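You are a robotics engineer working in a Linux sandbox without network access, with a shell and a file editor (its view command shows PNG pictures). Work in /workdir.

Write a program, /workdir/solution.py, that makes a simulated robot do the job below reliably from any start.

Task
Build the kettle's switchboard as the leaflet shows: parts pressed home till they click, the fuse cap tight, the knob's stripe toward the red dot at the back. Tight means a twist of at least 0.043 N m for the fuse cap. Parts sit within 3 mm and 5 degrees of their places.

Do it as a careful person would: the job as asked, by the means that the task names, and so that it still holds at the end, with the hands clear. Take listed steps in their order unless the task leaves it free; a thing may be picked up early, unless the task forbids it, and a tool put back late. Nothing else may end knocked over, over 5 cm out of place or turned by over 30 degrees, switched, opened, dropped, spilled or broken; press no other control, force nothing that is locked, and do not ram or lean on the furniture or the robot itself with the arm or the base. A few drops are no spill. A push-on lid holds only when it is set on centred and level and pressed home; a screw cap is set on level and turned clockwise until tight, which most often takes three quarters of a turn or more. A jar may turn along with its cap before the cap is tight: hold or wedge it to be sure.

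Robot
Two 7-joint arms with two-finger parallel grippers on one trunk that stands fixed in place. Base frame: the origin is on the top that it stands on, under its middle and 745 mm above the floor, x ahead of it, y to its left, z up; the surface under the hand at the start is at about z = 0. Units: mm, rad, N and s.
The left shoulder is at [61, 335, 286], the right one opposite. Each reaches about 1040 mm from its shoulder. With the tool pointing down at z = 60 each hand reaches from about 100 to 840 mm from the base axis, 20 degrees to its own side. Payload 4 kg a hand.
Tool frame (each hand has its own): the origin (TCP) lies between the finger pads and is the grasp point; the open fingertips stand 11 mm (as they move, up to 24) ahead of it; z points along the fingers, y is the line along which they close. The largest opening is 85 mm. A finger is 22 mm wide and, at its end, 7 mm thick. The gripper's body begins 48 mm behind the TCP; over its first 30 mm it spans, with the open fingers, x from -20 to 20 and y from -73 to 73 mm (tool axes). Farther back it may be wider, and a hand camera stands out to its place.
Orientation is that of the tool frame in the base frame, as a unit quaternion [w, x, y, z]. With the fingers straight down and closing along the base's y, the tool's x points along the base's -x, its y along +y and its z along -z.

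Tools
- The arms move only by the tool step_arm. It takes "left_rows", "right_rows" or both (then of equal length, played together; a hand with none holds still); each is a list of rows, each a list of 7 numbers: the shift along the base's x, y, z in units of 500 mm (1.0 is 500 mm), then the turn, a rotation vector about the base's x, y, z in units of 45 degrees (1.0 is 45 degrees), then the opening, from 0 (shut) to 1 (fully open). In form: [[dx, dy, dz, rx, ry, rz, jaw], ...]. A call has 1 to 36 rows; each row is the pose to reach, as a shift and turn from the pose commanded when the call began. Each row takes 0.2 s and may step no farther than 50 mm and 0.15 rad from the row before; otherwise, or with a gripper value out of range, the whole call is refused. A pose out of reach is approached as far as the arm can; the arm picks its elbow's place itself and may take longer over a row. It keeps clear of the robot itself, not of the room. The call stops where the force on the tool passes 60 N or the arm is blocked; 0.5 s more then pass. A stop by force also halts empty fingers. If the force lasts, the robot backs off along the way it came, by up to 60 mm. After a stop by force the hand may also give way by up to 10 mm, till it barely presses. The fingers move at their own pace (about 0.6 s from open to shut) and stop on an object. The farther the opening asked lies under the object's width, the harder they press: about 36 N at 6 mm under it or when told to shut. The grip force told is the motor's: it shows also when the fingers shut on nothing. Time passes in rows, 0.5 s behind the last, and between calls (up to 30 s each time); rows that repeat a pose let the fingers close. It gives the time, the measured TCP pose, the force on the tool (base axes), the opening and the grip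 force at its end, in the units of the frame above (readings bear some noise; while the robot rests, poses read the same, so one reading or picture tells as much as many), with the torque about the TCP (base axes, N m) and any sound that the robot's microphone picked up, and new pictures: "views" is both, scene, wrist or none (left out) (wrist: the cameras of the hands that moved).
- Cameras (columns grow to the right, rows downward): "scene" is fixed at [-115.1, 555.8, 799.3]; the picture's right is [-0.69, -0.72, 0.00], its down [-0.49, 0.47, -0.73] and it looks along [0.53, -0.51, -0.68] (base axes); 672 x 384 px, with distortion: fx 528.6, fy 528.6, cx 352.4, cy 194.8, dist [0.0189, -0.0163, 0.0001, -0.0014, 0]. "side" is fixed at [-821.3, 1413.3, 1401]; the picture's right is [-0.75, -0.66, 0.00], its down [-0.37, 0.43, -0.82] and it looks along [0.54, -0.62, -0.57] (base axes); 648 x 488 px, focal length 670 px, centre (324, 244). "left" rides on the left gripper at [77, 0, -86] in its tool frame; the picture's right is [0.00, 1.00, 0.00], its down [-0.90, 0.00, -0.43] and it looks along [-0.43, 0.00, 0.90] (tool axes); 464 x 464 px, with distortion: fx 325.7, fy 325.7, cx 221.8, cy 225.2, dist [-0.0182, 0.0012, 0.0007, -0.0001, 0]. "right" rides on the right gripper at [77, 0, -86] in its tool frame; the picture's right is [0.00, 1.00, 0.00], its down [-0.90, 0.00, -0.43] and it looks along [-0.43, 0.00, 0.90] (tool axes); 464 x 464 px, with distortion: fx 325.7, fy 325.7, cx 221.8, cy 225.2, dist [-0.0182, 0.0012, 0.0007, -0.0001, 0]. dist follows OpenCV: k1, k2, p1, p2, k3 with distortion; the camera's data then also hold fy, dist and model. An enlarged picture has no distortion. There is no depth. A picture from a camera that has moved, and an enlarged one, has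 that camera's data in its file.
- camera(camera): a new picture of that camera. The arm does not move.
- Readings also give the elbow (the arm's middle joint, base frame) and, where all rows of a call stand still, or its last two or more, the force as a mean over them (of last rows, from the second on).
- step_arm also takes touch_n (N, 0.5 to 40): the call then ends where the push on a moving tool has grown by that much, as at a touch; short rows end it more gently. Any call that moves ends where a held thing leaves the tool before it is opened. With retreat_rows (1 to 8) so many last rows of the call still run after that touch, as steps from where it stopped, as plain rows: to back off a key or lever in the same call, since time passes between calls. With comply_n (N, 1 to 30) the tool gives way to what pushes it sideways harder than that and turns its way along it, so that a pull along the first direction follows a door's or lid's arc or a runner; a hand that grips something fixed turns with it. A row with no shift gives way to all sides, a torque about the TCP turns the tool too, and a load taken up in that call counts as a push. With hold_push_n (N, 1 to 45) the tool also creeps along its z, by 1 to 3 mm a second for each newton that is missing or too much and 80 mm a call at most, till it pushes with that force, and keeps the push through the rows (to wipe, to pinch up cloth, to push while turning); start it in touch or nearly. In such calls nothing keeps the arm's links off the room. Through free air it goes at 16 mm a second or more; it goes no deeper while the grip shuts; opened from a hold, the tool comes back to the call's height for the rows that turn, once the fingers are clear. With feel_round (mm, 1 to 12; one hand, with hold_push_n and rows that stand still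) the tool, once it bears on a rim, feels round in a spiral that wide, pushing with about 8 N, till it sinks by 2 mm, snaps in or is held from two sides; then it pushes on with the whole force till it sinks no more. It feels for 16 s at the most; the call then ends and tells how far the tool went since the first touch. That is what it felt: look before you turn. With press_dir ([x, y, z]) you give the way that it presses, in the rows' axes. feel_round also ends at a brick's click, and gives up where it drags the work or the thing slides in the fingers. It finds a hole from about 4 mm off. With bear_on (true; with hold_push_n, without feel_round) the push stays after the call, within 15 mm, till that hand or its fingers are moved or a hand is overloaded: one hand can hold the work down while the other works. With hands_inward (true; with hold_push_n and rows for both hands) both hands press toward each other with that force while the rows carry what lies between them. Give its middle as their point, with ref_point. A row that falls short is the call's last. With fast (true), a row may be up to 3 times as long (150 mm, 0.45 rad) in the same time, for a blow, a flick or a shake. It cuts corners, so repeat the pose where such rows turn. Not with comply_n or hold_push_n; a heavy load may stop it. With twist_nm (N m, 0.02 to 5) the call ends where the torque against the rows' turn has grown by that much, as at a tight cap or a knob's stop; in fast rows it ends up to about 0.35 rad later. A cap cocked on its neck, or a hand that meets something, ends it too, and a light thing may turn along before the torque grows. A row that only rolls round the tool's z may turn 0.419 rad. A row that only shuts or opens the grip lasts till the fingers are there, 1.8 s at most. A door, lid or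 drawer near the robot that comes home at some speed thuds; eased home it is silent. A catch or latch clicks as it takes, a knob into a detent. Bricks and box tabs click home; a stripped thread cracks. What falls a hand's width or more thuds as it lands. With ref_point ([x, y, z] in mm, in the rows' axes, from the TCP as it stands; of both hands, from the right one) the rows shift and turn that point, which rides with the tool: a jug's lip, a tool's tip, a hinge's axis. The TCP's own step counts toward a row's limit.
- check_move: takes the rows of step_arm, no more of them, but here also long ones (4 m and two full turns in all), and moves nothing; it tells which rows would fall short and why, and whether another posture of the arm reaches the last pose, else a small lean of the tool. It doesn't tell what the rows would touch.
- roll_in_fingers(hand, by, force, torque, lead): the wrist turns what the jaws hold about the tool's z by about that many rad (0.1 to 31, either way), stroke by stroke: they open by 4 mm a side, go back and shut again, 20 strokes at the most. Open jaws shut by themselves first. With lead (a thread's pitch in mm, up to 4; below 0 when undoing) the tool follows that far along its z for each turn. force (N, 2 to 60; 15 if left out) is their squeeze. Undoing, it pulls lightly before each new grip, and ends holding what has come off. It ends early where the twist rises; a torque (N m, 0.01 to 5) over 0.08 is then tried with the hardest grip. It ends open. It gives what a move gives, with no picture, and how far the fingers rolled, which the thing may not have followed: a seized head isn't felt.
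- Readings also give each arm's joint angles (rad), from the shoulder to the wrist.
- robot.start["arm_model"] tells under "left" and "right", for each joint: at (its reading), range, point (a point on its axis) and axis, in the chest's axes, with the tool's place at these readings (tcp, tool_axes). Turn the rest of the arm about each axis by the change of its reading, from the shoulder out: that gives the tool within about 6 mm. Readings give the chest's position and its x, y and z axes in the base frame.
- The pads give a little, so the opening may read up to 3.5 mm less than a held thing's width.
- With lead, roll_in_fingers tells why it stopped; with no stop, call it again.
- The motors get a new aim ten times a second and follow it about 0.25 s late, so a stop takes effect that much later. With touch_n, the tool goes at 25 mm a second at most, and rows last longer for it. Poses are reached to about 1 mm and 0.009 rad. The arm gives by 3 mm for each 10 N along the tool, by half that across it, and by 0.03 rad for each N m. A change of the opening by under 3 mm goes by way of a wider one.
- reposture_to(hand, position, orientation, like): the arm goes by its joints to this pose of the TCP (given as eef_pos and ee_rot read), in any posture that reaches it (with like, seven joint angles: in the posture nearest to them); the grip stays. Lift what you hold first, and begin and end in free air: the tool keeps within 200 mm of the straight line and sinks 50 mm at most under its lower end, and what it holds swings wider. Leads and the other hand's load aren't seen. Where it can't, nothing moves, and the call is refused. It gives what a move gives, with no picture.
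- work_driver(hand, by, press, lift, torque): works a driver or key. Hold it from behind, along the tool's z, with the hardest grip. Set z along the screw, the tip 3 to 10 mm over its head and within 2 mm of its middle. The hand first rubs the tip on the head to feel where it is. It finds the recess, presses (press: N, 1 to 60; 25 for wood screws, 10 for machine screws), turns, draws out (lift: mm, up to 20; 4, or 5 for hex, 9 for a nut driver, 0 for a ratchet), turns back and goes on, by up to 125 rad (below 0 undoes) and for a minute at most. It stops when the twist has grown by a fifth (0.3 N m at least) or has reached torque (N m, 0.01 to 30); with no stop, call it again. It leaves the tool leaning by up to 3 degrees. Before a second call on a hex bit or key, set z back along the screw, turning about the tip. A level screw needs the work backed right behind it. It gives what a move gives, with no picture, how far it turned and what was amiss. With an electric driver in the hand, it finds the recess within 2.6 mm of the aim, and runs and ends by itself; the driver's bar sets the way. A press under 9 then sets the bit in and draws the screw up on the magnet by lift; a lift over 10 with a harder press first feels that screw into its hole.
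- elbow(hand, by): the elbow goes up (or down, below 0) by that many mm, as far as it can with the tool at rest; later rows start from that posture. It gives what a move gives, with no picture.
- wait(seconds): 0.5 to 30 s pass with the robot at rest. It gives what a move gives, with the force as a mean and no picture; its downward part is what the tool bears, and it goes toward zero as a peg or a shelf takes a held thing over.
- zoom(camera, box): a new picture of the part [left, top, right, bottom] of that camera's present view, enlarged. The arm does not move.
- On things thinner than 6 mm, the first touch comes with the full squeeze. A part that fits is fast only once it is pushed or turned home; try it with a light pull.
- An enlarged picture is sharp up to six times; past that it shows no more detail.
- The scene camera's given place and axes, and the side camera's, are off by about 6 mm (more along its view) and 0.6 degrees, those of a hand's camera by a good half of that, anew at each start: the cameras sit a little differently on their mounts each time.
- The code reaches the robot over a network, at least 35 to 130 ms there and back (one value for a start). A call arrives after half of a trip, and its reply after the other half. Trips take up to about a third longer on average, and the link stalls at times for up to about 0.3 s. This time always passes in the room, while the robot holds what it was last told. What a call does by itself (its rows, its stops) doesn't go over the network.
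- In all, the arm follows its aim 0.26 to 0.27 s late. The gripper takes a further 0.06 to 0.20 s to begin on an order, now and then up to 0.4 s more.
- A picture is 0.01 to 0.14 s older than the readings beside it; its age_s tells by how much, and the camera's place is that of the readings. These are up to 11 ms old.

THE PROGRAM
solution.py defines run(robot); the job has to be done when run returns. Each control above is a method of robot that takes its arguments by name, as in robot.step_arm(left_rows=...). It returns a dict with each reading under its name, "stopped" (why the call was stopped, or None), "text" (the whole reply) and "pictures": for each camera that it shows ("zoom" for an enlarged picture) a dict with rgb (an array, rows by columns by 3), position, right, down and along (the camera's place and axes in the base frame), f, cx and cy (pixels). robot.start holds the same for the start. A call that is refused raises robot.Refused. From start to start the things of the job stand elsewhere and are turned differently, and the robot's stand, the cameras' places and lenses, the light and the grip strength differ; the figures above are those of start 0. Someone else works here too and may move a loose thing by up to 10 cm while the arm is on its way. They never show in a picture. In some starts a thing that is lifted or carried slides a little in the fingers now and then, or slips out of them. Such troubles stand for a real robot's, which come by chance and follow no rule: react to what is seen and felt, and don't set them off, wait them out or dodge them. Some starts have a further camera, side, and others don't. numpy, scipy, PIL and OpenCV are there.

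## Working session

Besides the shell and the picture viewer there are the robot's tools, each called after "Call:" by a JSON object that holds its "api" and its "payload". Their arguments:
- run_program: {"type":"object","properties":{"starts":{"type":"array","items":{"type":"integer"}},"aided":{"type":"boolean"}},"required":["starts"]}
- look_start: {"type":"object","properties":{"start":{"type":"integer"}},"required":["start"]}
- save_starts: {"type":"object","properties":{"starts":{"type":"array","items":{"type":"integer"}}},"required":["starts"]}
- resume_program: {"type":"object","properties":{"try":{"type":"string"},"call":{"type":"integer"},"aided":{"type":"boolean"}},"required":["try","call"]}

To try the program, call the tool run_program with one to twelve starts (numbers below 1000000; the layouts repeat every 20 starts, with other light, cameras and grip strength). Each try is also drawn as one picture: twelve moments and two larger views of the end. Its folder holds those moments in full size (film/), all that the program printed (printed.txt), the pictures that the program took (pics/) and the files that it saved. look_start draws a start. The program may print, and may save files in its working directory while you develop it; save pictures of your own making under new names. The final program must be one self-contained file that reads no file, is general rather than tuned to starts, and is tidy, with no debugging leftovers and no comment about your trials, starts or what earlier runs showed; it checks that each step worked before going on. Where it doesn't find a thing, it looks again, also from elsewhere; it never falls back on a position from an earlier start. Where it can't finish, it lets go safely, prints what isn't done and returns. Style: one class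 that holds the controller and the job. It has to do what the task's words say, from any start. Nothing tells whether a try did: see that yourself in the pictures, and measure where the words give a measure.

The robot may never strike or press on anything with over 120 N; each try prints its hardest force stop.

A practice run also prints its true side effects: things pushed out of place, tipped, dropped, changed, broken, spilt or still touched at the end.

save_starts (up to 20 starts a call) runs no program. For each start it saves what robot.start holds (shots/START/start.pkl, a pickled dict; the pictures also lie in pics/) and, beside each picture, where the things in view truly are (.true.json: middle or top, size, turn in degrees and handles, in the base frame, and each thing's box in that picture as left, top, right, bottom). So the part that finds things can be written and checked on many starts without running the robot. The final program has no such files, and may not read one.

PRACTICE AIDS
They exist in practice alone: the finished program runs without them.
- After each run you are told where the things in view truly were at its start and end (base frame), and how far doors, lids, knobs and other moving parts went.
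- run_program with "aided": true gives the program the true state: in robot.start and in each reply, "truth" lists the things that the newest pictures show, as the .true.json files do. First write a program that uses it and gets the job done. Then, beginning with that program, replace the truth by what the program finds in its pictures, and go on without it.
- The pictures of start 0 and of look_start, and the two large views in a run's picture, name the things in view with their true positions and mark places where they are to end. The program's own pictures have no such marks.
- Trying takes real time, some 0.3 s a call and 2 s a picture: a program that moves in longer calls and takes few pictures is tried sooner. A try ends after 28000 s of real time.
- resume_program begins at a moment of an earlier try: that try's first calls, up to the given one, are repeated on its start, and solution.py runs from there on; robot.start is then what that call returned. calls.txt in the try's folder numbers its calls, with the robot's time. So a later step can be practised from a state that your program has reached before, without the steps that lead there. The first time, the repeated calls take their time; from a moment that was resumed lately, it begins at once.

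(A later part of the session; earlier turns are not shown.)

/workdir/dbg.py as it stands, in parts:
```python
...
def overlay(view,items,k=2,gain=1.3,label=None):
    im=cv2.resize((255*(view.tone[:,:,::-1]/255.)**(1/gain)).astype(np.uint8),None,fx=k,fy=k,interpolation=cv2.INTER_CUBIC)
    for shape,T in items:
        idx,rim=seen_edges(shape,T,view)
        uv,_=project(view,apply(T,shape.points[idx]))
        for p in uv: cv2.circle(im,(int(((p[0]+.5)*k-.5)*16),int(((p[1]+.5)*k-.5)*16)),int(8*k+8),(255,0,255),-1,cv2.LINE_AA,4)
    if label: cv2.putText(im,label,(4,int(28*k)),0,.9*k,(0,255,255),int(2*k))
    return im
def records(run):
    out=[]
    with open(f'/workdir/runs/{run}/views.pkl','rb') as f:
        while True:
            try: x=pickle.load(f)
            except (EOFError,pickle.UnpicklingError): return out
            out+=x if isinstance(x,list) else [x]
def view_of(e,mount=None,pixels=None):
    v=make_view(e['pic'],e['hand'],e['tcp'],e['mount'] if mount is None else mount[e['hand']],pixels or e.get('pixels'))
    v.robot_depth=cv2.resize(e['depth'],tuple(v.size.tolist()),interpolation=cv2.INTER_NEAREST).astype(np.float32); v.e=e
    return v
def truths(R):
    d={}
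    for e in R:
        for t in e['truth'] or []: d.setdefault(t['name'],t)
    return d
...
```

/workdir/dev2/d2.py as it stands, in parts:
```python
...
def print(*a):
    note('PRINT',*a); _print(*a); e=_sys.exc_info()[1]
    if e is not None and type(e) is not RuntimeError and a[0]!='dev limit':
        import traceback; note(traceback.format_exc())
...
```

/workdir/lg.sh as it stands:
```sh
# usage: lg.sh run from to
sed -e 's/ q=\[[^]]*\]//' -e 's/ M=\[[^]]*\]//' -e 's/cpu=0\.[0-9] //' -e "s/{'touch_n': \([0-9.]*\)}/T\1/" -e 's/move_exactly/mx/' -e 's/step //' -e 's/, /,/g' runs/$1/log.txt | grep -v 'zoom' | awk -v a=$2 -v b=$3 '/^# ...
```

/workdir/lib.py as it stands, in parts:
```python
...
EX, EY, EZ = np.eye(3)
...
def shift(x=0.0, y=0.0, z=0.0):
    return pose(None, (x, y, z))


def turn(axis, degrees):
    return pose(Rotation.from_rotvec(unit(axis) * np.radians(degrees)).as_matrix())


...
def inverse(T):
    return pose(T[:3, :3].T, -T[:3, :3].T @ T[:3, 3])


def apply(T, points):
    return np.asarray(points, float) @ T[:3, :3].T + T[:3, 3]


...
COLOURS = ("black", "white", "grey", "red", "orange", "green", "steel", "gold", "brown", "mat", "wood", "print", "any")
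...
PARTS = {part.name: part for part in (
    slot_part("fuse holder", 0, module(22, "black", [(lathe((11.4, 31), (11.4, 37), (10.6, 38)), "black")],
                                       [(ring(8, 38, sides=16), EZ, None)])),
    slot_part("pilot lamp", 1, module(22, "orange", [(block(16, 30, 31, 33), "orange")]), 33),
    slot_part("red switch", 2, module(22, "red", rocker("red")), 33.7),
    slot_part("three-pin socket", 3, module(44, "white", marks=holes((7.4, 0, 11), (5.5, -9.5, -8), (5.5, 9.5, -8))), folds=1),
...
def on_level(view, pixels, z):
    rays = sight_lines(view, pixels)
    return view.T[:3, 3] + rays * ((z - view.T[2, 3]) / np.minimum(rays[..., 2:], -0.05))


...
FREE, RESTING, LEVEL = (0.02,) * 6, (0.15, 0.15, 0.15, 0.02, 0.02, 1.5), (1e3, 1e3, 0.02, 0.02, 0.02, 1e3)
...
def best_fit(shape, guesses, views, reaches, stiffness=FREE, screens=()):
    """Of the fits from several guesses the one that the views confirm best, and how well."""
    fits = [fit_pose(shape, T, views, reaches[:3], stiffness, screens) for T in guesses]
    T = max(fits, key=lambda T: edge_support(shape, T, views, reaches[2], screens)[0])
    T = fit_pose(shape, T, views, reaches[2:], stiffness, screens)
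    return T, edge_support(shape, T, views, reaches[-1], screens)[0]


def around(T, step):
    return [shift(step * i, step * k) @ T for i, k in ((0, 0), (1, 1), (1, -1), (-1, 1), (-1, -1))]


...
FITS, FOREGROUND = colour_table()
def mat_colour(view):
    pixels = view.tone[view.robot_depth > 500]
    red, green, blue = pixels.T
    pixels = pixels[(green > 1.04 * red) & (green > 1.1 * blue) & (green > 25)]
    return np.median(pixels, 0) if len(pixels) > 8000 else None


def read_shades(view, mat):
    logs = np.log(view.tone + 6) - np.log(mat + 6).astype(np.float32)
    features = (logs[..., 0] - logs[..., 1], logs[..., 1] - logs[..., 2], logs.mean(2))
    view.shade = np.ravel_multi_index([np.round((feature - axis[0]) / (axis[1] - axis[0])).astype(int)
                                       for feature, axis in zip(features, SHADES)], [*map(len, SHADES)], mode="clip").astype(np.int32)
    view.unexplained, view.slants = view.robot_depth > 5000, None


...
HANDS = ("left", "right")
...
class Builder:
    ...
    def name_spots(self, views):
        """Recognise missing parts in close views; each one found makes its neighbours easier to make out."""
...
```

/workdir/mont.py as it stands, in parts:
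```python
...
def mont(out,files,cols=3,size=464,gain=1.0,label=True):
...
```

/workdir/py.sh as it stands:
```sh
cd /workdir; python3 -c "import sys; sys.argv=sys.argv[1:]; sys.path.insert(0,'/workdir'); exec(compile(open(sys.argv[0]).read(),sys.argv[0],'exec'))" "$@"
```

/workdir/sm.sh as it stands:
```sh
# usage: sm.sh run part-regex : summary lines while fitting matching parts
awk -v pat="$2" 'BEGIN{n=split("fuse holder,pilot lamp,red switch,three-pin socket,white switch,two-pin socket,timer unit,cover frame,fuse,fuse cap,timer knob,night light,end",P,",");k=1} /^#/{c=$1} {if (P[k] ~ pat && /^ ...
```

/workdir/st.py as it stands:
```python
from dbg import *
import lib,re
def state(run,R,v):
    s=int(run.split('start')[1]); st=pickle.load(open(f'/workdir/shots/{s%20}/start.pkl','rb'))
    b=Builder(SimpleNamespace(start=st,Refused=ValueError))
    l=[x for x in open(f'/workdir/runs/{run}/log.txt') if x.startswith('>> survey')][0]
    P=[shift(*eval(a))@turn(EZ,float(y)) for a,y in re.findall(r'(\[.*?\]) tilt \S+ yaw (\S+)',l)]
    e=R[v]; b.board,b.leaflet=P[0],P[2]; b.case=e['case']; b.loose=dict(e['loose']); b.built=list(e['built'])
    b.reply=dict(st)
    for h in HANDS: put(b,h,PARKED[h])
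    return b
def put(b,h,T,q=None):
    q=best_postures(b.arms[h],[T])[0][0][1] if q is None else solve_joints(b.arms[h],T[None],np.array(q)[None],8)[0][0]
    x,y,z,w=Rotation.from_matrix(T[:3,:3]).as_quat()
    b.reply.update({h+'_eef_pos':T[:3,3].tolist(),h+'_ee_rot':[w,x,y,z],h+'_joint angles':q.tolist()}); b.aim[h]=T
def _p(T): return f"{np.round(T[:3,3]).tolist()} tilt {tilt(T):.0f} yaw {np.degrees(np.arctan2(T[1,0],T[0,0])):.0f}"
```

```bash
cd /workdir; sh sm.sh 024_start13 'holder' 200| head -22; echo; sh sm.sh 024_start3 'timer unit' 200 | head -24; echo; sh sm.sh 024_start6 '^fuse$'; echo; sh sm.sh 024_start4 'white'; grep -o "fuse holder \[[^;]*" runs/024_start13/log.txt | head -3
```

```text
#24 survey board [290.1,38.3,9.0] tilt 0.0 yaw -89.8 case [329.8,40.1,59.0] tilt 0.0 yaw -89.7 leaflet [467.6,-36.4,0.0] tilt 0.0 yaw -88.4
#27 fit_in_place fuse sup 0.71 col 0.35 [-1.2,0.6,-0.0] tilt 0.0 yaw -0.0
#30 find_way left swings 1 [396.6,380.0,319.5] tilt 155.0 yaw 0.2 -> [396.6,120.0,319.5] tilt 155.0 yaw -0.0
#61 fit_in_place night light sup 0.20 col -0.99 [1.2,-2.5,-0.0] tilt 0.0 yaw 0.0
#76 search fuse holder cover frame [210.9,39.2,20.2] tilt 10.9 yaw -90.5; fuse [384.8,349.7,9.0] tilt 0.0 yaw -89.9; timer unit [347.3,-226.7,9.0] tilt 0.0 yaw 81.1; two-pin socket [309.3,403.6,9.0] t
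#76 plan fuse holder right cost 6.01 w 22 spare 18 grasp [0.0,16.39,11.1] r[-110.4,110.4,29.6] slant 33 rest [237.4,-386.6,20.4] tilt 90.0 yaw -45.0
#76 find_way right swings 2 [223.0,-420.0,344.0] tilt 179.6 yaw 0.0 -> [213.7,-576.0,74.5] tilt 146.8 yaw 175.5
#80 look_at_part fuse holder sup 0.26 col 0.90 [217.0,-597.1,32.7] tilt 127.4 yaw -85.5 moved [2.6 3.6]
#80 PRINT Trouble with the fuse holder: it is no longer where it was.
#81 find_way right swings 2 [227.5,-555.5,112.1] tilt 146.9 yaw 175.5 -> [223.0,-420.0,344.0] tilt 180.0 yaw -0.0
#89 search fuse holder cover frame [210.9,39.2,20.2] tilt 10.9 yaw -90.5; fuse [384.8,349.7,9.0] tilt 0.0 yaw -89.9; timer unit [347.3,-226.7,9.0] tilt 0.0 yaw 81.1; two-pin socket [309.3,403.6,9.0] t
#89 plan fuse holder right cost 6.28 w 22 spare 7.0 grasp [-0.0,-17.95,7.05] r[90.7,-90.7,52.4] slant 63 rest [212.0,-419.0,20.4] tilt 90.0 yaw 0.0
#92 look_at_part fuse holder sup 0.29 col 0.90 [221.5,-595.0,36.1] tilt 152.6 yaw -90.1 moved [5.1 3.8]
#92 PRINT Trouble with the fuse holder: it is no longer where it was.
#101 search fuse holder cover frame [210.9,39.2,20.2] tilt 10.9 yaw -90.5; fuse [384.8,349.7,9.0] tilt 0.0 yaw -89.9; timer unit [347.3,-226.7,9.0] tilt 0.0 yaw 81.1; two-pin socket [309.3,403.6,9.0] 
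#101 plan fuse holder right cost 6.19 w 22 spare 7.0 grasp [-0.0,-17.95,7.05] r[90.7,-90.7,52.4] slant 61 rest [212.0,-419.0,20.4] tilt 90.0 yaw 0.0
#104 look_at_part fuse holder sup 0.31 col 0.91 [223.6,-595.3,35.4] tilt 152.4 yaw -89.7 moved [14.5  7.9]
#104 PRINT Trouble with the fuse holder: it is no longer where it was.
#113 search fuse holder cover frame [210.9,39.2,20.2] tilt 10.9 yaw -90.5; fuse [384.8,349.7,9.0] tilt 0.0 yaw -89.9; timer unit [347.3,-226.7,9.0] tilt 0.0 yaw 81.1; two-pin socket [309.3,403.6,9.0] 
#113 plan fuse holder right cost 6.83 w 22 spare 7.0 grasp [-0.0,-22.44,3.06] r[100.8,-100.8,41.8] slant 56 rest [225.4,-386.6,20.4] tilt 90.0 yaw 135.0
#116 look_at_part fuse holder sup 0.32 col 0.93 [218.5,-594.7,35.7] tilt 150.6 yaw -89.1 moved [4.4 4.6]
#116 PRINT Trouble with the fuse holder: it is no longer where it was.

#217 plan timer unit left cost 1.13 w 40 spare 18 grasp [-4.11,0.0,40.84] r[0.0,-15.0,0.0] slant 23 seat [380.6,-199.3,49.0] tilt 0.0 yaw -90.0
#217 find_way left swings 2 [380.6,-154.8,128.2] tilt 179.8 yaw -89.8 -> [152.1,-212.9,84.7] tilt 156.6 yaw 63.5
#222 look_at_part timer unit sup 0.87 col 0.87 [170.4,-237.8,4.7] tilt 17.8 yaw -111.4 moved [0.6 0.7]
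#226 find_way left swings 2 [160.3,-230.1,73.7] tilt 157.1 yaw 63.9 -> [380.6,-195.2,141.7] tilt 165.1 yaw 90.0
#227 REFUSED reposture_to swing<travel it found no way there; nothing moved
#227 find_way left swings 2 [160.3,-230.1,130.0] tilt 157.1 yaw 63.9 -> [380.6,-195.2,141.7] tilt 165.1 yaw 90.0
#227 REFUSED reposture_to swing<travel it found no way there; nothing moved
#227 find_way left swings 2 [160.3,-230.1,130.0] tilt 157.1 yaw 63.9 -> [380.6,-195.2,141.7] tilt 165.1 yaw 90.0
#227 REFUSED reposture_to swing<travel it found no way there; nothing moved
#227 find_way left swings 2 [160.3,-230.1,130.0] tilt 157.1 yaw 63.9 -> [380.6,-195.2,141.7] tilt 165.1 yaw 90.0
#227 REFUSED reposture_to swing<travel it found no way there; nothing moved
#227 PRINT Trouble with the timer unit: the way with it is barred.
#228 find_way left swings 4 [160.1,-229.9,142.3] tilt 157.1 yaw 63.8 -> [225.5,-312.2,79.7] tilt 165.1 yaw 68.5
#229 REFUSED reposture_to swing<travel it found no way there; nothing moved
#229 find_way left swings 3 [347.8,-370.5,586.7] tilt 97.8 yaw 35.3 -> [225.5,-312.2,79.7] tilt 165.1 yaw 68.5
#230 REFUSED reposture_to swing<travel it found no way there; nothing moved
#230 find_way left swings 2 [697.2,-26.5,739.9] tilt 85.6 yaw 42.1 -> [321.5,-324.2,79.7] tilt 165.1 yaw 68.5
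#230 REFUSED reposture_to swing<travel it found no way there; nothing moved
#230 find_way left swings 2 [697.2,-26.5,739.9] tilt 85.6 yaw 42.1 -> [321.5,-324.2,79.7] tilt 165.1 yaw 68.5
#230 REFUSED reposture_to swing<travel it found no way there; nothing moved
#230 find_way left swings 2 [697.2,-26.5,739.9] tilt 85.6 yaw 42.1 -> [237.5,95.8,79.7] tilt 165.1 yaw 68.5
#230 REFUSED reposture_to swing<travel it found no way there; nothing moved
#230 find_way left swings 2 [697.2,-26.5,739.9] tilt 85.6 yaw 42.1 -> [237.5,95.8,79.7] tilt 165.1 yaw 68.5
#230 REFUSED reposture_to swing<travel it found no way there; nothing moved

#257 plan fuse right cost 0.95 w 6 spare 18 grasp [0.0,0.0,46.32] r[0.0,0.0,-30.0] slant 0 seat [331.0,-9.0,58.3] tilt 0.0 yaw -90.1
#259 fit_in_place fuse sup 0.70 col 0.35 [1.5,0.1,-0.0] tilt 0.0 yaw -0.0
#259 look_at_part fuse sup 0.70 col 0.35 [385.6,200.1,9.0] tilt 0.0 yaw -89.9 moved [0.6 0.1]
#265 sight_held [0.14,0.47,-46.3] r[0.1,0.3,30.0] sure True at [330.0,-10.5,100.4] tilt 0.3 yaw -90.1
#269 sight_held [0.39,0.76,-46.3] r[0.1,0.3,30.0] sure True at [329.8,-10.4,81.6] tilt 0.3 yaw -90.1
#279 fit_in_place fuse sup 0.37 col 0.35 [0.4,0.1,-0.0] tilt 0.0 yaw -0.0
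#279 PRINT Trouble with the fuse: it is not seen in its place.
#284 fit_in_place fuse sup 0.08 col 0.35 [1.3,-0.8,-0.0] tilt 0.0 yaw 0.0
#293 fit_in_place fuse sup 0.10 col 0.35 [1.2,-0.5,-0.0] tilt 0.0 yaw 0.0
#297 fit_in_place fuse sup 0.12 col 0.35 [1.6,-0.5,-0.0] tilt 0.0 yaw 0.0
#300 fit_in_place fuse sup 0.52 col 0.35 [-0.0,-0.9,-0.0] tilt 0.0 yaw -0.1
#316 fit_in_place fuse sup 0.56 col 0.35 [0.2,-0.1,-0.0] tilt 0.0 yaw 0.0
#320 search fuse night light [287.0,-472.0,9.0] tilt 0.0 yaw -174.6; timer knob [343.3,-414.2,9.0] tilt 0.0 yaw 135.7; fuse cap [229.1,142.3,9.0] tilt 0.0 yaw 103.6; fuse
#327 fit_in_place fuse sup 0.79 col 0.35 [-0.4,1.1,-0.0] tilt 0.0 yaw -0.0
#327 confirm True
#327 fit ========== fuse done

#165 plan white switch right cost 0.52 w 40 spare 18 grasp [7.0,0.0,40.53] r[0.0,0.0,0.0] slant 0 seat [379.7,-121.3,49.0] tilt 0.0 yaw -90.1
#168 look_at_part white switch sup 0.04 col -1.00 [318.2,63.0,7.4] tilt 15.3 yaw 15.3 moved [25.7 81.2]
#168 PRINT Trouble with the white switch: it is no longer where it was.
#178 search white switch cover frame [255.6,-109.5,19.0] tilt 0.0 yaw -90.1; fuse [435.2,199.4,9.0] tilt 0.0 yaw -90.4; two-pin socket [262.6,274.0,5.2] tilt 14.4 yaw -10
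#178 plan white switch left cost 0.73 w 40 spare 18 grasp [0.0,0.0,46.53] r[0.0,0.0,180.0] slant 0 seat [379.7,-121.3,49.0] tilt 0.0 yaw -90.1
#180 look_at_part white switch sup 0.75 col 0.87 [260.2,40.2,9.0] tilt 0.0 yaw -72.5 moved [1.  0.1]
#186 sight_held [0.54,0.14,-47.11] r[-0.1,-0.0,180.0] sure True at [374.1,-122.9,100.4] tilt 0.2 yaw -90.2
#190 sight_held [0.6,0.19,-47.13] r[-0.1,0.0,180.0] sure True at [381.2,-121.4,63.0] tilt 0.2 yaw -90.1
#201 fit_in_place white switch sup 0.66 col 0.68 [-0.2,-0.3,0.0] tilt 0.0 yaw 0.5
#201 confirm True
#201 fit ========== white switch done
fuse holder [219.5, -597.4, 32.1] tilt 125.1 yaw -85.2
fuse holder [216.5, -596.1, 35.8] tilt 150.4 yaw -90.1
fuse holder [209.1, -595.8, 35.9] tilt 150.4 yaw -90.3
```

```bash
cd /workdir; awk '/^#/{n=substr($1,2)+0} n>=217&&n<=240' runs/024_start3/log.txt | grep -v "zoom\|REFUSED\|>> find_way" | sed -e 's/ M=\[[^]]*\]//' -e 's/, /,/g' | cut -c1-210; grep -c "REFUSED" runs/02[34]*/log.txt; grep -c "repo " runs/02[34]*/log.txt; cat > /tmp/v3.py <<'EOF'
from st import *
R=records('024_start13'); idx={e['n']:i for i,e in enumerate(R)}
ims=[]
for e in R:
    if e['n']<=76 and e['point'] is not None and (np.linalg.norm(e['point'][:2]-(217,-597))<60 or np.linalg.norm(e['point'][:2]-(92,117))<50) or e['n'] in(80,):
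        v=view_of(e); ims.append(overlay(v,[],1,label=str(e['n'])))
for e in R:
    if e['n']<=76 and e['point'] is None and e['who']=='scan': ims.append(overlay(view_of(e),[],1,label=str(e['n'])))
print(len(ims)); mont('/tmp/o.png',ims,5,330)
EOF
sh py.sh /tmp/v3.py
```

```text
>> fit_in_place two-pin socket sup 0.78 col 0.67 [-0.1,-0.1,0.0] tilt 0.0 yaw -0.2
>> confirm True
>> fit ========== two-pin socket done
>> plan timer unit left cost 1.13 w 40 spare 18 grasp [-4.11,0.0,40.84] r[0.0,-15.0,0.0] slant 23 seat [380.6,-199.3,49.0] tilt 0.0 yaw -90.0
#218 t=337.7 cpu=4.4 step left 3 travel<go  p=[379.7,-155.3,229.1] F=[0.7,-0.2,-0.6] w=58.5 q=[0.8,0.7,-0.4,1.1,0.3,1.4,0.4]  e=[-0.9,-0.5,-0.9]
#219 t=342.5 cpu=0.0 repo left 0 swing<travel  p=[189.4,-437.3,412.2] F=[0.0,0.1,-0.4] w=58.5 q=[1.0,0.6,-0.4,1.4,-1.1,0.3,0.2] 
#220 t=347.1 cpu=0.0 repo left 0 swing<travel  p=[152.4,-212.9,229.6] F=[-0.5,0.4,-0.1] w=58.5 q=[1.1,0.5,-0.6,1.7,-2.5,-0.8,0.0] 
#221 t=349.3 cpu=0.0 step left 4 travel<go  p=[152.0,-212.9,84.6] F=[0.3,-0.1,-0.4] w=58.5 q=[1.3,0.7,-0.3,1.9,-2.2,-0.4,-0.3]  e=[-0.1,-0.0,-0.1]
>> look_at_part timer unit sup 0.87 col 0.87 [170.4,-237.8,4.7] tilt 17.8 yaw -111.4 moved [0.6 0.7]
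#223 t=350.5 cpu=0.2 step left 2 pick<advance  p=[155.6,-220.7,68.9] F=[-0.5,0.5,0.3] w=58.5 q=[1.3,0.7,-0.3,1.8,-2.2,-0.4,-0.4]  e=[0.4,-0.4,0.4]
#224 t=353.5 cpu=0.0 step left 12 feel_way<pick {'touch_n': 6} p=[160.5,-229.9,43.7] F=[-0.1,-0.5,0.3] w=58.5 q=[1.3,0.8,-0.2,1.8,-2.1,-0.3,-0.4]  e=[0.3,-0.3,0.1]
#225 t=355.1 cpu=0.0 step left 1 grip<pick  p=[160.5,-229.7,43.6] F=[-0.2,0.4,0.4] w=39.9 q=[1.3,0.8,-0.2,1.8,-2.1,-0.3,-0.4]  e=[0.2,-0.0,-0.0]
#226 t=356.5 cpu=0.0 step left 4 pick<advance  p=[160.3,-231.3,74.0] F=[0.6,-0.7,-0.3] w=39.9 q=[1.3,0.7,-0.3,1.8,-2.2,-0.4,-0.3]  e=[0.0,-1.6,0.4]
#227 t=357.9 cpu=0.3 step left 2 travel<carry  p=[160.2,-230.6,130.2] F=[0.9,-0.2,0.3] w=39.9 q=[1.2,0.6,-0.4,1.8,-2.3,-0.6,-0.2]  e=[-0.1,-0.5,0.2]
PRINT Trouble with the timer unit: the way with it is barred.
#228 t=365.1 cpu=5.3 step left 2 recover<fit  p=[159.8,-229.4,141.5] F=[0.1,-0.4,0.3] w=39.9 q=[1.2,0.6,-0.4,1.7,-2.3,-0.6,-0.1]  e=[-0.5,0.7,-1.1]
#229 t=371.8 cpu=3.9 repo left 0 swing<travel  p=[347.8,-370.2,586.6] F=[-0.3,-0.6,-0.4] w=39.9 q=[0.9,0.4,-0.3,1.4,-2.1,0.1,-0.5] 
#230 t=384.7 cpu=7.6 repo left 0 swing<travel  p=[697.3,-26.6,739.6] F=[0.4,-0.6,-0.4] w=39.9 q=[0.8,0.3,0.3,1.2,-1.9,-0.0,-1.1] 
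#231 t=410.8 cpu=21.1 step left 20 feel_way<recover {'touch_n': 4} p=[697.1,-26.6,651.6] F=[0.0,-0.2,-0.7] w=39.9 q=[1.3,0.4,1.2,1.5,-2.5,0.4,-0.8]  e=[-0.1,-0.1,0.0]
#232 t=415.3 cpu=0.0 step left 20 feel_way<recover {'touch_n': 4} p=[697.2,-25.7,561.0] F=[0.3,0.2,0.4] w=39.9 q=[1.4,0.6,1.3,1.7,-2.7,0.6,-0.7]  e=[0.0,0.8,-0.7]
#233 t=420.0 cpu=0.0 step left 20 feel_way<recover {'touch_n': 4} p=[697.1,-26.8,471.6] F=[0.0,0.3,-0.4] w=39.9 q=[1.3,0.8,1.2,1.9,-2.9,0.9,-0.7]  e=[-0.1,-0.3,-0.2]
#234 t=424.6 cpu=0.0 step left 20 feel_way<recover {'touch_n': 4} p=[697.1,-27.4,381.9] F=[1.0,0.7,0.5] w=39.9 q=[1.3,1.1,1.4,2.0,-3.1,1.0,-0.9]  e=[-0.1,-0.9,-0.1]
#235 t=428.2 cpu=0.0 step left 20 feel_way<recover {'touch_n': 4} p=[696.2,-28.1,332.4] F=[-1.4,-0.5,-2.3] w=39.9 q=[1.2,2.0,2.2,2.0,-3.1,1.1,-2.2] the left forearm leant on something,up to 61 N | hardest press
#236 t=429.7 cpu=0.0 step left 1 grip<let_go  p=[697.1,-26.7,331.8] F=[0.7,-0.2,-0.6] w=47.2 q=[1.2,2.0,2.2,2.0,-3.1,1.1,-2.2] the left forearm leant on something,up to 13 N | heard: thud,thud | hardest press o
#237 t=435.1 cpu=0.2 step left 20 travel<park  p=[327.0,488.3,321.3] F=[0.1,0.7,-0.9] w=47.2 q=[0.8,0.4,2.0,1.9,-0.5,1.5,1.1] the left forearm leant on something,up to 10 N | hardest press of base,trunk or arm 
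#238 t=436.0 cpu=0.0 step left 2 travel<park  p=[291.5,540.8,320.4] F=[0.1,0.0,0.2] w=47.2 q=[0.7,0.4,1.9,1.8,-0.4,1.4,1.3] hardest press of base,trunk or arm so far: 58 N | stops so far: 1 e=[1.5,0.8,0.4]
#239 t=439.4 cpu=0.1 step right 9 travel<go  p=[395.4,-161.6,319.7] F=[-0.4,1.2,-0.1] w=21.5 q=[-0.5,-0.1,-1.0,2.0,0.2,0.9,-0.6] hardest press of base,trunk or arm so far: 58 N | stops so far: 1 e=[-1.2,-1.6,0.
#240 t=440.8 cpu=0.0 step right 1 grip<scan  p=[395.2,-161.6,320.4] F=[0.3,-0.3,-0.3] w=85.3 q=[-0.5,-0.1,-1.0,2.0,0.2,0.9,-0.6] hardest press of base,trunk or arm so far: 58 N | stops so far: 1 e=[-1.4,-1.6,0.
runs/023_start10/log.txt:3
runs/023_start11/log.txt:0
runs/023_start2/log.txt:0
runs/023_start5/log.txt:0
runs/023_start7/log.txt:0
runs/023_start8/log.txt:0
runs/024_start1/log.txt:0
runs/024_start12/log.txt:0
runs/024_start13/log.txt:1
runs/024_start14/log.txt:0
runs/024_start3/log.txt:10
runs/024_start4/log.txt:0
runs/024_start6/log.txt:0
runs/023_start10/log.txt:21
runs/023_start11/log.txt:7
runs/023_start2/log.txt:9
runs/023_start5/log.txt:3
runs/023_start7/log.txt:3
runs/023_start8/log.txt:12
runs/024_start1/log.txt:4
runs/024_start12/log.txt:11
runs/024_start13/log.txt:16
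runs/024_start14/log.txt:2
runs/024_start3/log.txt:36
runs/024_start4/log.txt:3
runs/024_start6/log.txt:3
13
```

View /tmp/o.png

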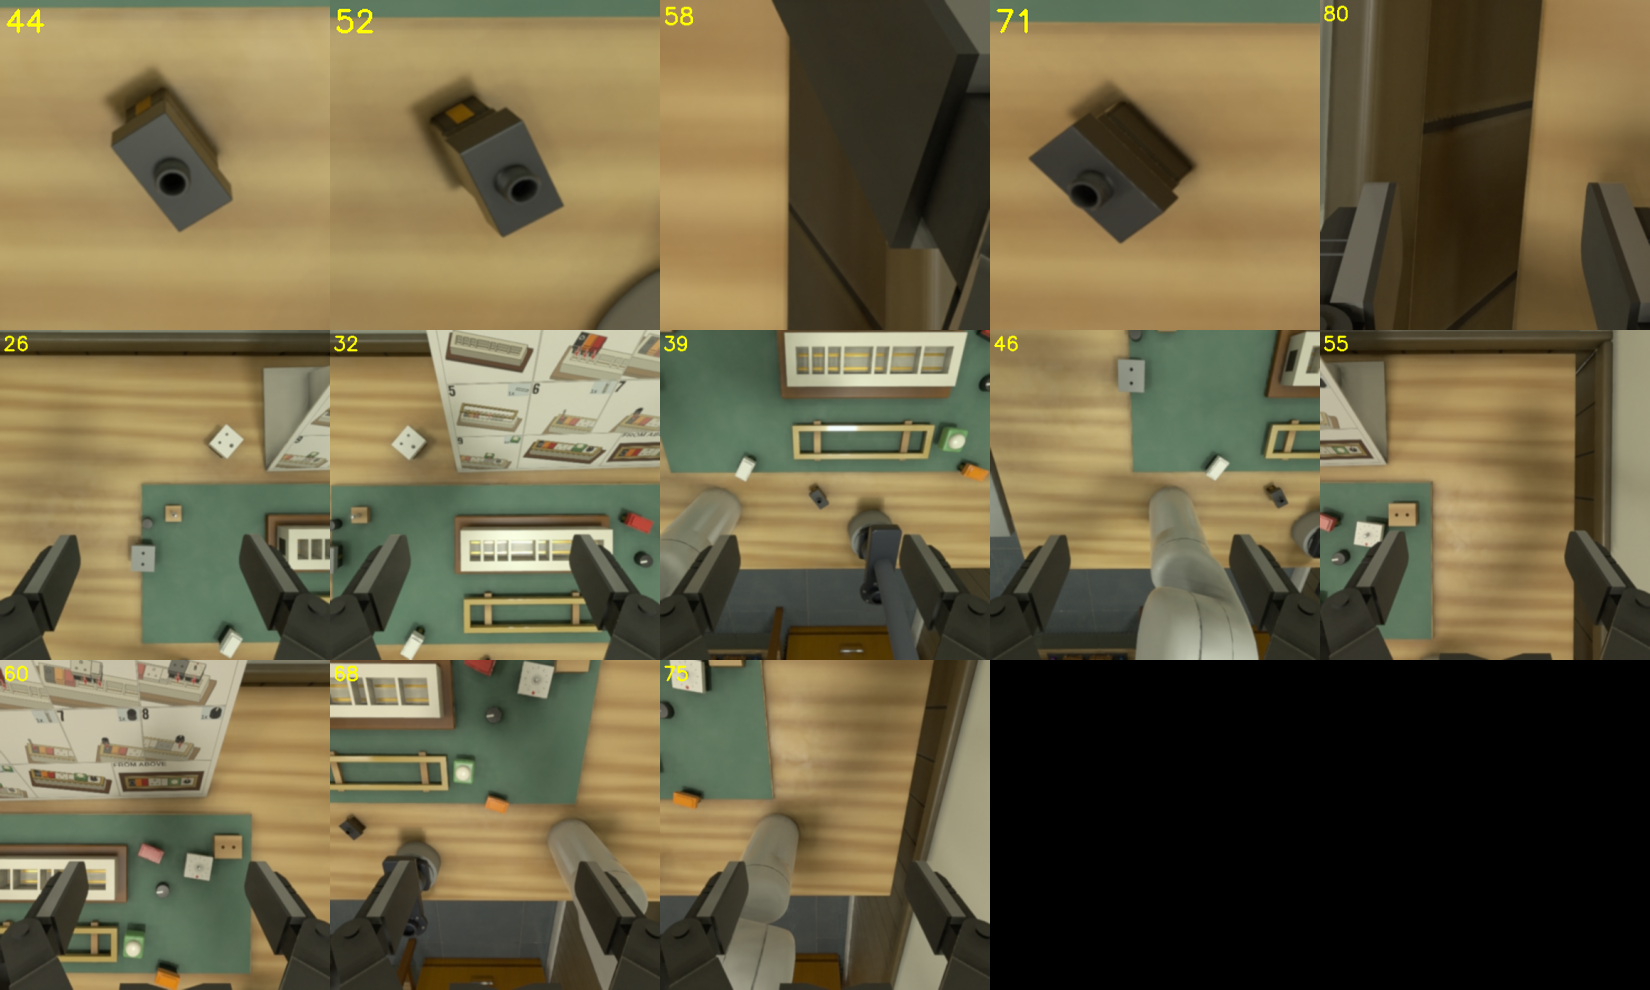

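```bash
cd /workdir; grep -n "reposture" runs/024_start3/calls.txt | sed -n 1,8p | cut -c1-330; sed -n 225,232p runs/024_start3/calls.txt | cut -c1-200; grep -B2 -A2 REFUSED runs/023_start10/log.txt runs/024_start13/log.txt -h | sed -e 's/ M=\[[^]]*\]//' -e 's/, /,/g' | cut -c1-170; cat > /tmp/v4.py <<'EOF'
from st import *
from st import _p
import lib
for run in ['023_start2','023_start5','023_start7','023_start10','024_start1','024_start12','024_start13']:
    R=records(run); mat={h:mat_colour(view_of([e for e in R if e['hand']==h][0])) for h in HANDS}
    P=[]
    for e in R[:70]:
        if e['who']=='scan' and e['point'] is None:
            v=view_of(e); read_shades(v,mat[v.hand]); m=((FITS[COLOURS.index('wood')][v.shade]>0.8)&(v.robot_depth>5000)&(v.tone.mean(2)>mat[v.hand].mean()*1.1)).astype(np.uint8)
            m=cv2.morphologyEx(m,cv2.MORPH_OPEN,np.ones((21,21),np.uint8))
            P.append(apply(inverse(e['board']),on_level(v,np.argwhere(m)[::5,::-1],0)))
    P=np.vstack(P); print(run,e['board'][:2,3].round(),np.percentile(P[:,:2],(0.05,99.95),0).round().tolist())
idx={e['n']:i for i,e in enumerate(R)}
b=state(run,R,idx[75]); b.mat=mat
V=[]
for e in R:
    if e['who']=='scan' and e['point'] is not None and e['n']<=76:
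        v=view_of(e); read_shades(v,mat[v.hand]); v.aim=e['point']; V.append(v)
_r=lib.recognise
def rec(names,spots,scene):
    f=_r(names,spots,scene); print(spots[0].point.round(),len(spots),spots[0].whole,{k:(round(x.score),round(x.support,2),round(x.colour,2),bool(x.plausible)) for k,x in f.items()}); return f
lib.recognise=rec
b.name_spots(V)
EOF
sh py.sh /tmp/v4.py | cut -c1-250
```

```text
31:31 60.8 s reposture_to
50:50 71.2 s reposture_to
51:51 74.2 s reposture_to
219:219 342.5 s reposture_to
220:220 347.1 s reposture_to
229:229 371.8 s reposture_to
230:230 384.7 s reposture_to
249:249 449.1 s reposture_to
225 355.1 s step_arm
226 356.5 s step_arm
227 357.9 s step_arm
228 365.1 s step_arm
229 371.8 s reposture_to
230 384.7 s reposture_to
231 410.8 s step_arm
232 415.3 s step_arm
#113 t=240.2 cpu=6.4 step left 3 travel<carry  p=[271.3,369.2,169.9] F=[-1.1,0.1,0.2] w=40.2 q=[-0.7,0.4,0.3,2.2,2.6,-1.3,-0.3]  e=[-0.1,-0.1,-0.1]
#114 t=243.3 cpu=0.0 repo left 0 swing<travel  p=[447.0,556.6,138.4] F=[-0.6,-0.2,-0.5] w=40.2 q=[-0.7,0.4,0.2,2.2,1.8,-0.6,-0.3] 
REFUSED reposture_to swing<travel it found no way there; nothing moved
>> find_way left swings 4 [447.3,556.6,138.2] tilt 145.6 yaw -52.3 -> [272.0,373.7,69.2] tilt 134.9 yaw 90.0
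#115 t=261.5 cpu=12.9 repo left 0 swing<travel  p=[63.5,882.5,319.8] F=[1.2,0.9,-0.6] w=40.2 q=[-1.1,0.2,0.6,2.2,0.9,-0.2,-1.0] 
--
#407 t=857.1 cpu=2.9 step right 7 travel<carry  p=[283.7,-372.8,379.7] F=[0.1,-0.4,0.3] w=33.9 q=[0.5,-0.0,-0.2,1.9,-2.5,-1.7,0.8]  e=[-0.8,-0.1,-0.3]
#408 t=862.8 cpu=0.0 repo right 0 swing<travel  p=[611.5,-211.5,485.6] F=[-0.5,-0.1,-0.7] w=33.9 q=[0.3,-0.0,-0.0,2.0,-1.6,-0.2,-0.2] 
REFUSED reposture_to swing<travel it found no way there; nothing moved
>> find_way right swings 3 [612.1,-211.9,485.6] tilt 111.1 yaw -89.1 -> [329.6,-122.6,145.0] tilt 135.1 yaw -90.0
#409 t=868.9 cpu=3.4 repo right 0 swing<travel  p=[459.2,42.9,791.8] F=[0.3,-0.3,0.1] w=33.9 q=[0.0,-0.2,-0.7,1.6,-1.4,-0.2,-0.8] 
REFUSED reposture_to swing<travel it found no way there; nothing moved
#410 t=873.6 cpu=0.7 step right 17 travel<carry  p=[329.3,-122.1,144.4] F=[0.2,-1.0,-0.5] w=33.9 q=[0.4,0.5,0.6,2.4,-1.3,1.1,-0.3]  e=[-0.3,0.5,-0.6]
#411 cpu=0.0 zoom right v135 sight None None
--
>> plan fuse holder right cost 6.39 w 22 spare 7.0 grasp [-0.0,-17.95,7.05] r[90.7,-90.7,52.4] slant 65 rest [212.0,-419.0,20.4] tilt 90.0 yaw 0.0
>> find_way right swings 4 [396.6,-420.0,319.5] tilt 155.6 yaw -0.2 -> [274.8,-588.3,48.3] tilt 114.9 yaw 138.4
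REFUSED reposture_to swing<travel it found no way there; nothing moved
>> find_way right swings 5 [396.6,-420.0,319.5] tilt 155.6 yaw -0.2 -> [274.8,-588.3,48.3] tilt 114.9 yaw 138.4
#164 t=333.6 cpu=23.3 repo right 0 swing<travel  p=[485.7,-99.9,706.4] F=[0.6,0.9,-0.7] w=84.9 q=[0.3,-0.3,-0.1,1.8,-0.7,0.1,0.2] 
023_start2 [ 341. -110.] [[-637.0, -409.0], [636.0, 383.0]]
023_start5 [ 291. -110.] [[-636.0, -407.0], [636.0, 382.0]]
023_start7 [341.  40.] [[-636.0, -407.0], [637.0, 384.0]]
023_start10 [290. -60.] [[-638.0, -413.0], [639.0, 381.0]]
024_start1 [340.  -9.] [[-638.0, -408.0], [638.0, 386.0]]
024_start12 [341. -60.] [[-638.0, -407.0], [638.0, 385.0]]
024_start13 [290.  38.] [[-640.0, -407.0], [638.0, 384.0]]
[ 345. -230.   20.] 1 True {'three-pin socket': (3814, np.float64(0.73), 0.81, True), 'two-pin socket': (3589, np.float64(0.78), 0.71, True), 'timer unit': (4973, np.float64(0.88), 0.86, True)}
[310. 406.  20.] 2 True {'two-pin socket': (6269, np.float64(0.54), 0.86, True)}
[513. 261.  20.] 2 True {'three-pin socket': (7352, np.float64(0.69), 0.8, True), 'timer unit': (6070, np.float64(0.47), 0.79, True)}
[ 210. -122.   20.] 2 True {'night light': (4124, np.float64(0.49), 0.69, True)}
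[ 147. -172.   20.] 2 True {'pilot lamp': (3751, np.float64(0.44), 0.71, True)}
[ 93. 111.  20.] 3 True {'fuse holder': (2577, np.float64(0.28), 0.55, False)}
[ 372. -148.   20.] 2 True {'red switch': (4912, np.float64(0.55), 0.81, True)}
[155. 250.  20.] 2 True {'white switch': (5685, np.float64(0.63), 0.84, True)}
[ 303. -162.   20.] 3 True {'fuse cap': (1551, np.float64(0.3), 0.71, False), 'timer knob': (2424, np.float64(0.42), 0.67, True)}
[366. 397.  20.] 1 True {'fuse holder': (261, np.float64(0.35), -0.15, False), 'fuse cap': (798, np.float64(0.55), 0.81, True), 'timer knob': (738, np.float64(0.56), 0.46, True)}
[332. 156.  20.] 1 True {'fuse holder': (766, np.float64(0.29), 0.9, False)}
[ 679. -383.   20.] 1 False {'fuse holder': (1356, np.float64(0.3), 0.87, False)}
[672. 321.  20.] 1 False {'fuse holder': (1220, np.float64(0.35), 0.62, False)}
[ 209. -606.   20.] 1 False {'fuse holder': (1282, np.float64(0.36), 0.89, False)}
[-108.  186.   20.] 1 False {'fuse holder': (971, np.float64(0.61), 0.88, True), 'two-pin socket': (700, np.float64(0.54), 0.77, True), 'fuse cap': (639, np.float64(0.67), 0.83, True), 'timer knob': (568, np.float64(0.48), 0.94, True)}
```

```bash
cd /workdir; cat > /tmp/v5.py <<'EOF'
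from st import *
from st import _p
import lib
for run in ['024_start13','023_start2','023_start5','023_start7','023_start8','023_start10','024_start1','024_start12','024_start3','024_start4','024_start6','024_start14']:
    R=records(run); mat={h:mat_colour(view_of([e for e in R if e['hand']==h][0])) for h in HANDS}
    first=[e['n'] for e in R if e['who']=='look_at_part'][0]
    tr=truths([e for e in R if e['n']<first]); out={}
    for e in R:
        if e['who']=='scan' and e['point'] is not None and e['n']<first:
            for name,t in tr.items():
                if name in PARTS and name not in('cover frame','fuse') and t.get('tilt',0)<1 and np.linalg.norm(np.array(t['centre'][:2])-e['point'][:2])<20:
                    sh=PARTS[name].shape; z=0 if t['centre'][2]-sh.middle[2]<4.5 else 9
                    T=shift(*t['centre'][:2],z)@turn(EZ,t['yaw']); v=view_of(e)
                    F,s=best_fit(sh,around(T,2),[v],(4,2.5,1.5,1,.7,.5),LEVEL)
                    if s>.45: out.setdefault((e['hand'][0],*np.round(e['tcp'][:2]/10).astype(int).tolist()),[]).append((F-T)[:2,3])
    print(run,' '.join(f"{k[0]}{k[1]},{k[2]}:{np.round(np.median(v,0),1).tolist()}" for k,v in out.items()).replace(', ',','))
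EOF
sh py.sh /tmp/v5.py | cut -c1-250; sh lg.sh 024_start13 1 24 150
```

```text
024_start13 l40,38:[0.3,0.2] l40,12:[1.8,0.5] l22,12:[0.2,1.1] l22,38:[-0.4,0.9] r40,-42:[0.7,-4.2] r40,-16:[0.3,-1.7] r22,-16:[-0.5,-1.7] r22,-42:[-1.3,-3.8]
023_start2 l40,38:[1.5,-3.5] l40,12:[-0.9,-2.3] l22,12:[-1.2,-0.4] l22,38:[0.5,-0.9] r40,-42:[0.9,-0.2] r40,-16:[1.7,0.1] r22,-16:[1.2,1.2] r22,-42:[0.2,0.9]
023_start5 l40,38:[-0.2,-2.4] l40,12:[0.4,-3.9] l22,12:[-0.1,-2.4] l22,38:[1.0,-2.3] r40,-42:[-0.4,-1.0] r40,-16:[1.1,-0.6] r22,-16:[0.5,1.2] r23,-42:[0.2,0.8]
023_start7 l40,38:[-0.0,-0.1] l40,12:[0.1,-1.1] l22,12:[-0.2,-0.7] l22,38:[-0.2,-0.3] r40,-42:[0.8,-0.7] r40,-16:[0.6,0.1] r22,-16:[0.7,-0.2] r22,-42:[0.1,-0.7]
023_start8 l40,38:[-0.2,0.7] l40,12:[-0.4,-0.2] l23,12:[-0.2,0.2] l22,38:[-1.4,0.8] r40,-42:[-0.6,0.2] r40,-16:[-0.7,0.3] r22,-16:[-0.9,-0.4] r22,-42:[-0.1,-0.5]
023_start10 l40,38:[0.1,0.1] l40,12:[-1.1,-0.5] l22,12:[-2.0,-0.5] l22,38:[-1.0,0.4] r40,-42:[0.2,-0.4] r40,-16:[-0.3,-0.3] r22,-16:[-0.7,-0.2] r22,-42:[0.3,-1.2]
024_start1 l40,38:[-0.2,0.9] l40,12:[0.3,0.1] l23,12:[0.3,-0.4] l22,38:[-0.3,1.4] r40,-42:[0.3,0.7] r40,-16:[0.1,0.3] r22,-16:[0.0,0.7] r22,-42:[0.2,0.0]
024_start12 l40,38:[-0.1,0.6] l40,12:[0.5,-0.0] l22,12:[-0.3,0.1] l22,38:[-0.4,-0.1] r39,-42:[-0.3,0.4] r39,-16:[-0.0,-0.2]
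024_start3 l40,38:[-0.1,0.3] l40,12:[0.3,0.2] l22,12:[-0.3,-0.2] l22,38:[0.2,-0.7] r40,-42:[0.2,0.6] r40,-16:[0.1,0.9] r22,-16:[-0.1,0.1] r22,-42:[0.4,-0.3]
024_start4 l39,38:[0.1,-0.6] l40,12:[0.7,-0.8] l22,12:[0.1,-1.1] l22,38:[0.5,-1.1] r40,-42:[0.0,-0.4] r40,-16:[-0.3,0.3] r22,-16:[-0.5,-0.4] r22,-42:[0.0,-1.3]
024_start6 l40,38:[0.2,0.2] l40,12:[0.4,0.4] l22,12:[-0.0,0.3] l22,38:[0.3,1.0] r40,-42:[0.3,0.2] r40,-16:[0.6,1.2] r22,-16:[-0.2,-0.5] r22,-42:[-0.1,-0.5]
024_start14 l40,38:[0.2,0.2] l40,12:[0.0,0.0] l22,12:[0.2,0.2] l22,38:[-0.3,0.3] r40,-42:[-0.0,0.6] r40,-16:[0.3,0.6] r22,-16:[-0.1,0.1] r22,-42:[-0.2,-0.0]
#1 t=0.9 left 1 survey<g  p=[469.3,543.5,329.8] F=[0.4,0.0,0.1] w=85.3  e=[0.0,0.1,-0.2]
#2 t=1.8 right 1 survey<g  p=[449.8,86.1,328.0] F=[0.1,-0.7,-1.1] w=85.3  e=[-1.5,-2.2,-2.0]
#3 t=6.7 left 20 travel<park  p=[312.8,540.8,320.9] F=[0.0,-0.5,-0.5] w=85.3  e=[-0.6,0.4,-0.4]
#4 t=7.9 left 3 travel<park  p=[290.1,539.7,320.0] F=[0.9,-0.2,0.0] w=85.3  e=[0.1,-0.3,0.0]
#5 t=12.8 right 20 travel<park  p=[309.8,-457.4,322.4] F=[0.5,0.6,-0.2] w=85.3  e=[-1.2,0.6,1.1]
#6 t=14.1 right 3 travel<park  p=[290.5,-540.0,320.0] F=[0.0,-0.7,-0.9] w=85.3  e=[0.5,0.0,0.0]
#7 t=17.8 left 10 travel<go  p=[394.4,122.5,318.0] F=[0.1,-0.2,0.2] w=85.3  e=[-2.2,2.5,-1.5]
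#9 t=20.8 left 10 travel<park  p=[289.0,542.1,320.0] F=[-0.3,0.4,0.2] w=85.3  e=[-1.0,2.1,0.0]
#10 t=24.1 right 9 travel<go  p=[398.2,-160.2,318.9] F=[-0.1,0.1,0.1] w=85.3  e=[1.6,-0.2,-0.6]
#12 t=30.0 cpu=4.0 right 1 travel<go  p=[398.1,-158.9,319.8] F=[0.3,0.2,-0.1] w=85.3  e=[1.5,1.1,0.3]
#14 t=32.9 right 6 travel<go  p=[313.1,39.2,205.0] F=[-0.2,0.5,0.1] w=85.3  e=[1.9,-0.1,1.0]
#16 t=36.3 right 12 travel<go  p=[328.2,42.3,184.6] F=[0.4,-0.4,-0.7] w=85.3  e=[0.0,-0.0,0.6]
#18 t=41.2 right 14 travel<park  p=[290.8,-541.1,322.4] F=[0.1,0.1,0.7] w=85.3  e=[0.8,-1.1,2.4]
#19 t=44.3 left 10 travel<go  p=[395.1,119.0,317.8] F=[-0.5,0.5,0.5] w=85.3  e=[-1.5,-1.0,-1.7]
#21 t=46.1 left 4 travel<go  p=[307.8,40.7,202.8] F=[-0.2,0.3,0.3] w=85.3  e=[-3.4,1.4,-1.2]
#23 t=50.2 left 12 travel<go  p=[328.0,35.9,184.0] F=[0.4,-0.1,0.3] w=85.3  e=[-0.2,-0.4,0.0]
>> survey board [290.1,38.3,9.0] tilt 0.0 yaw -89.8 case [329.8,40.1,59.0] tilt 0.0 yaw -89.7 leaflet [467.6,-36.4,0.0] tilt 0.0 yaw -88.4
```

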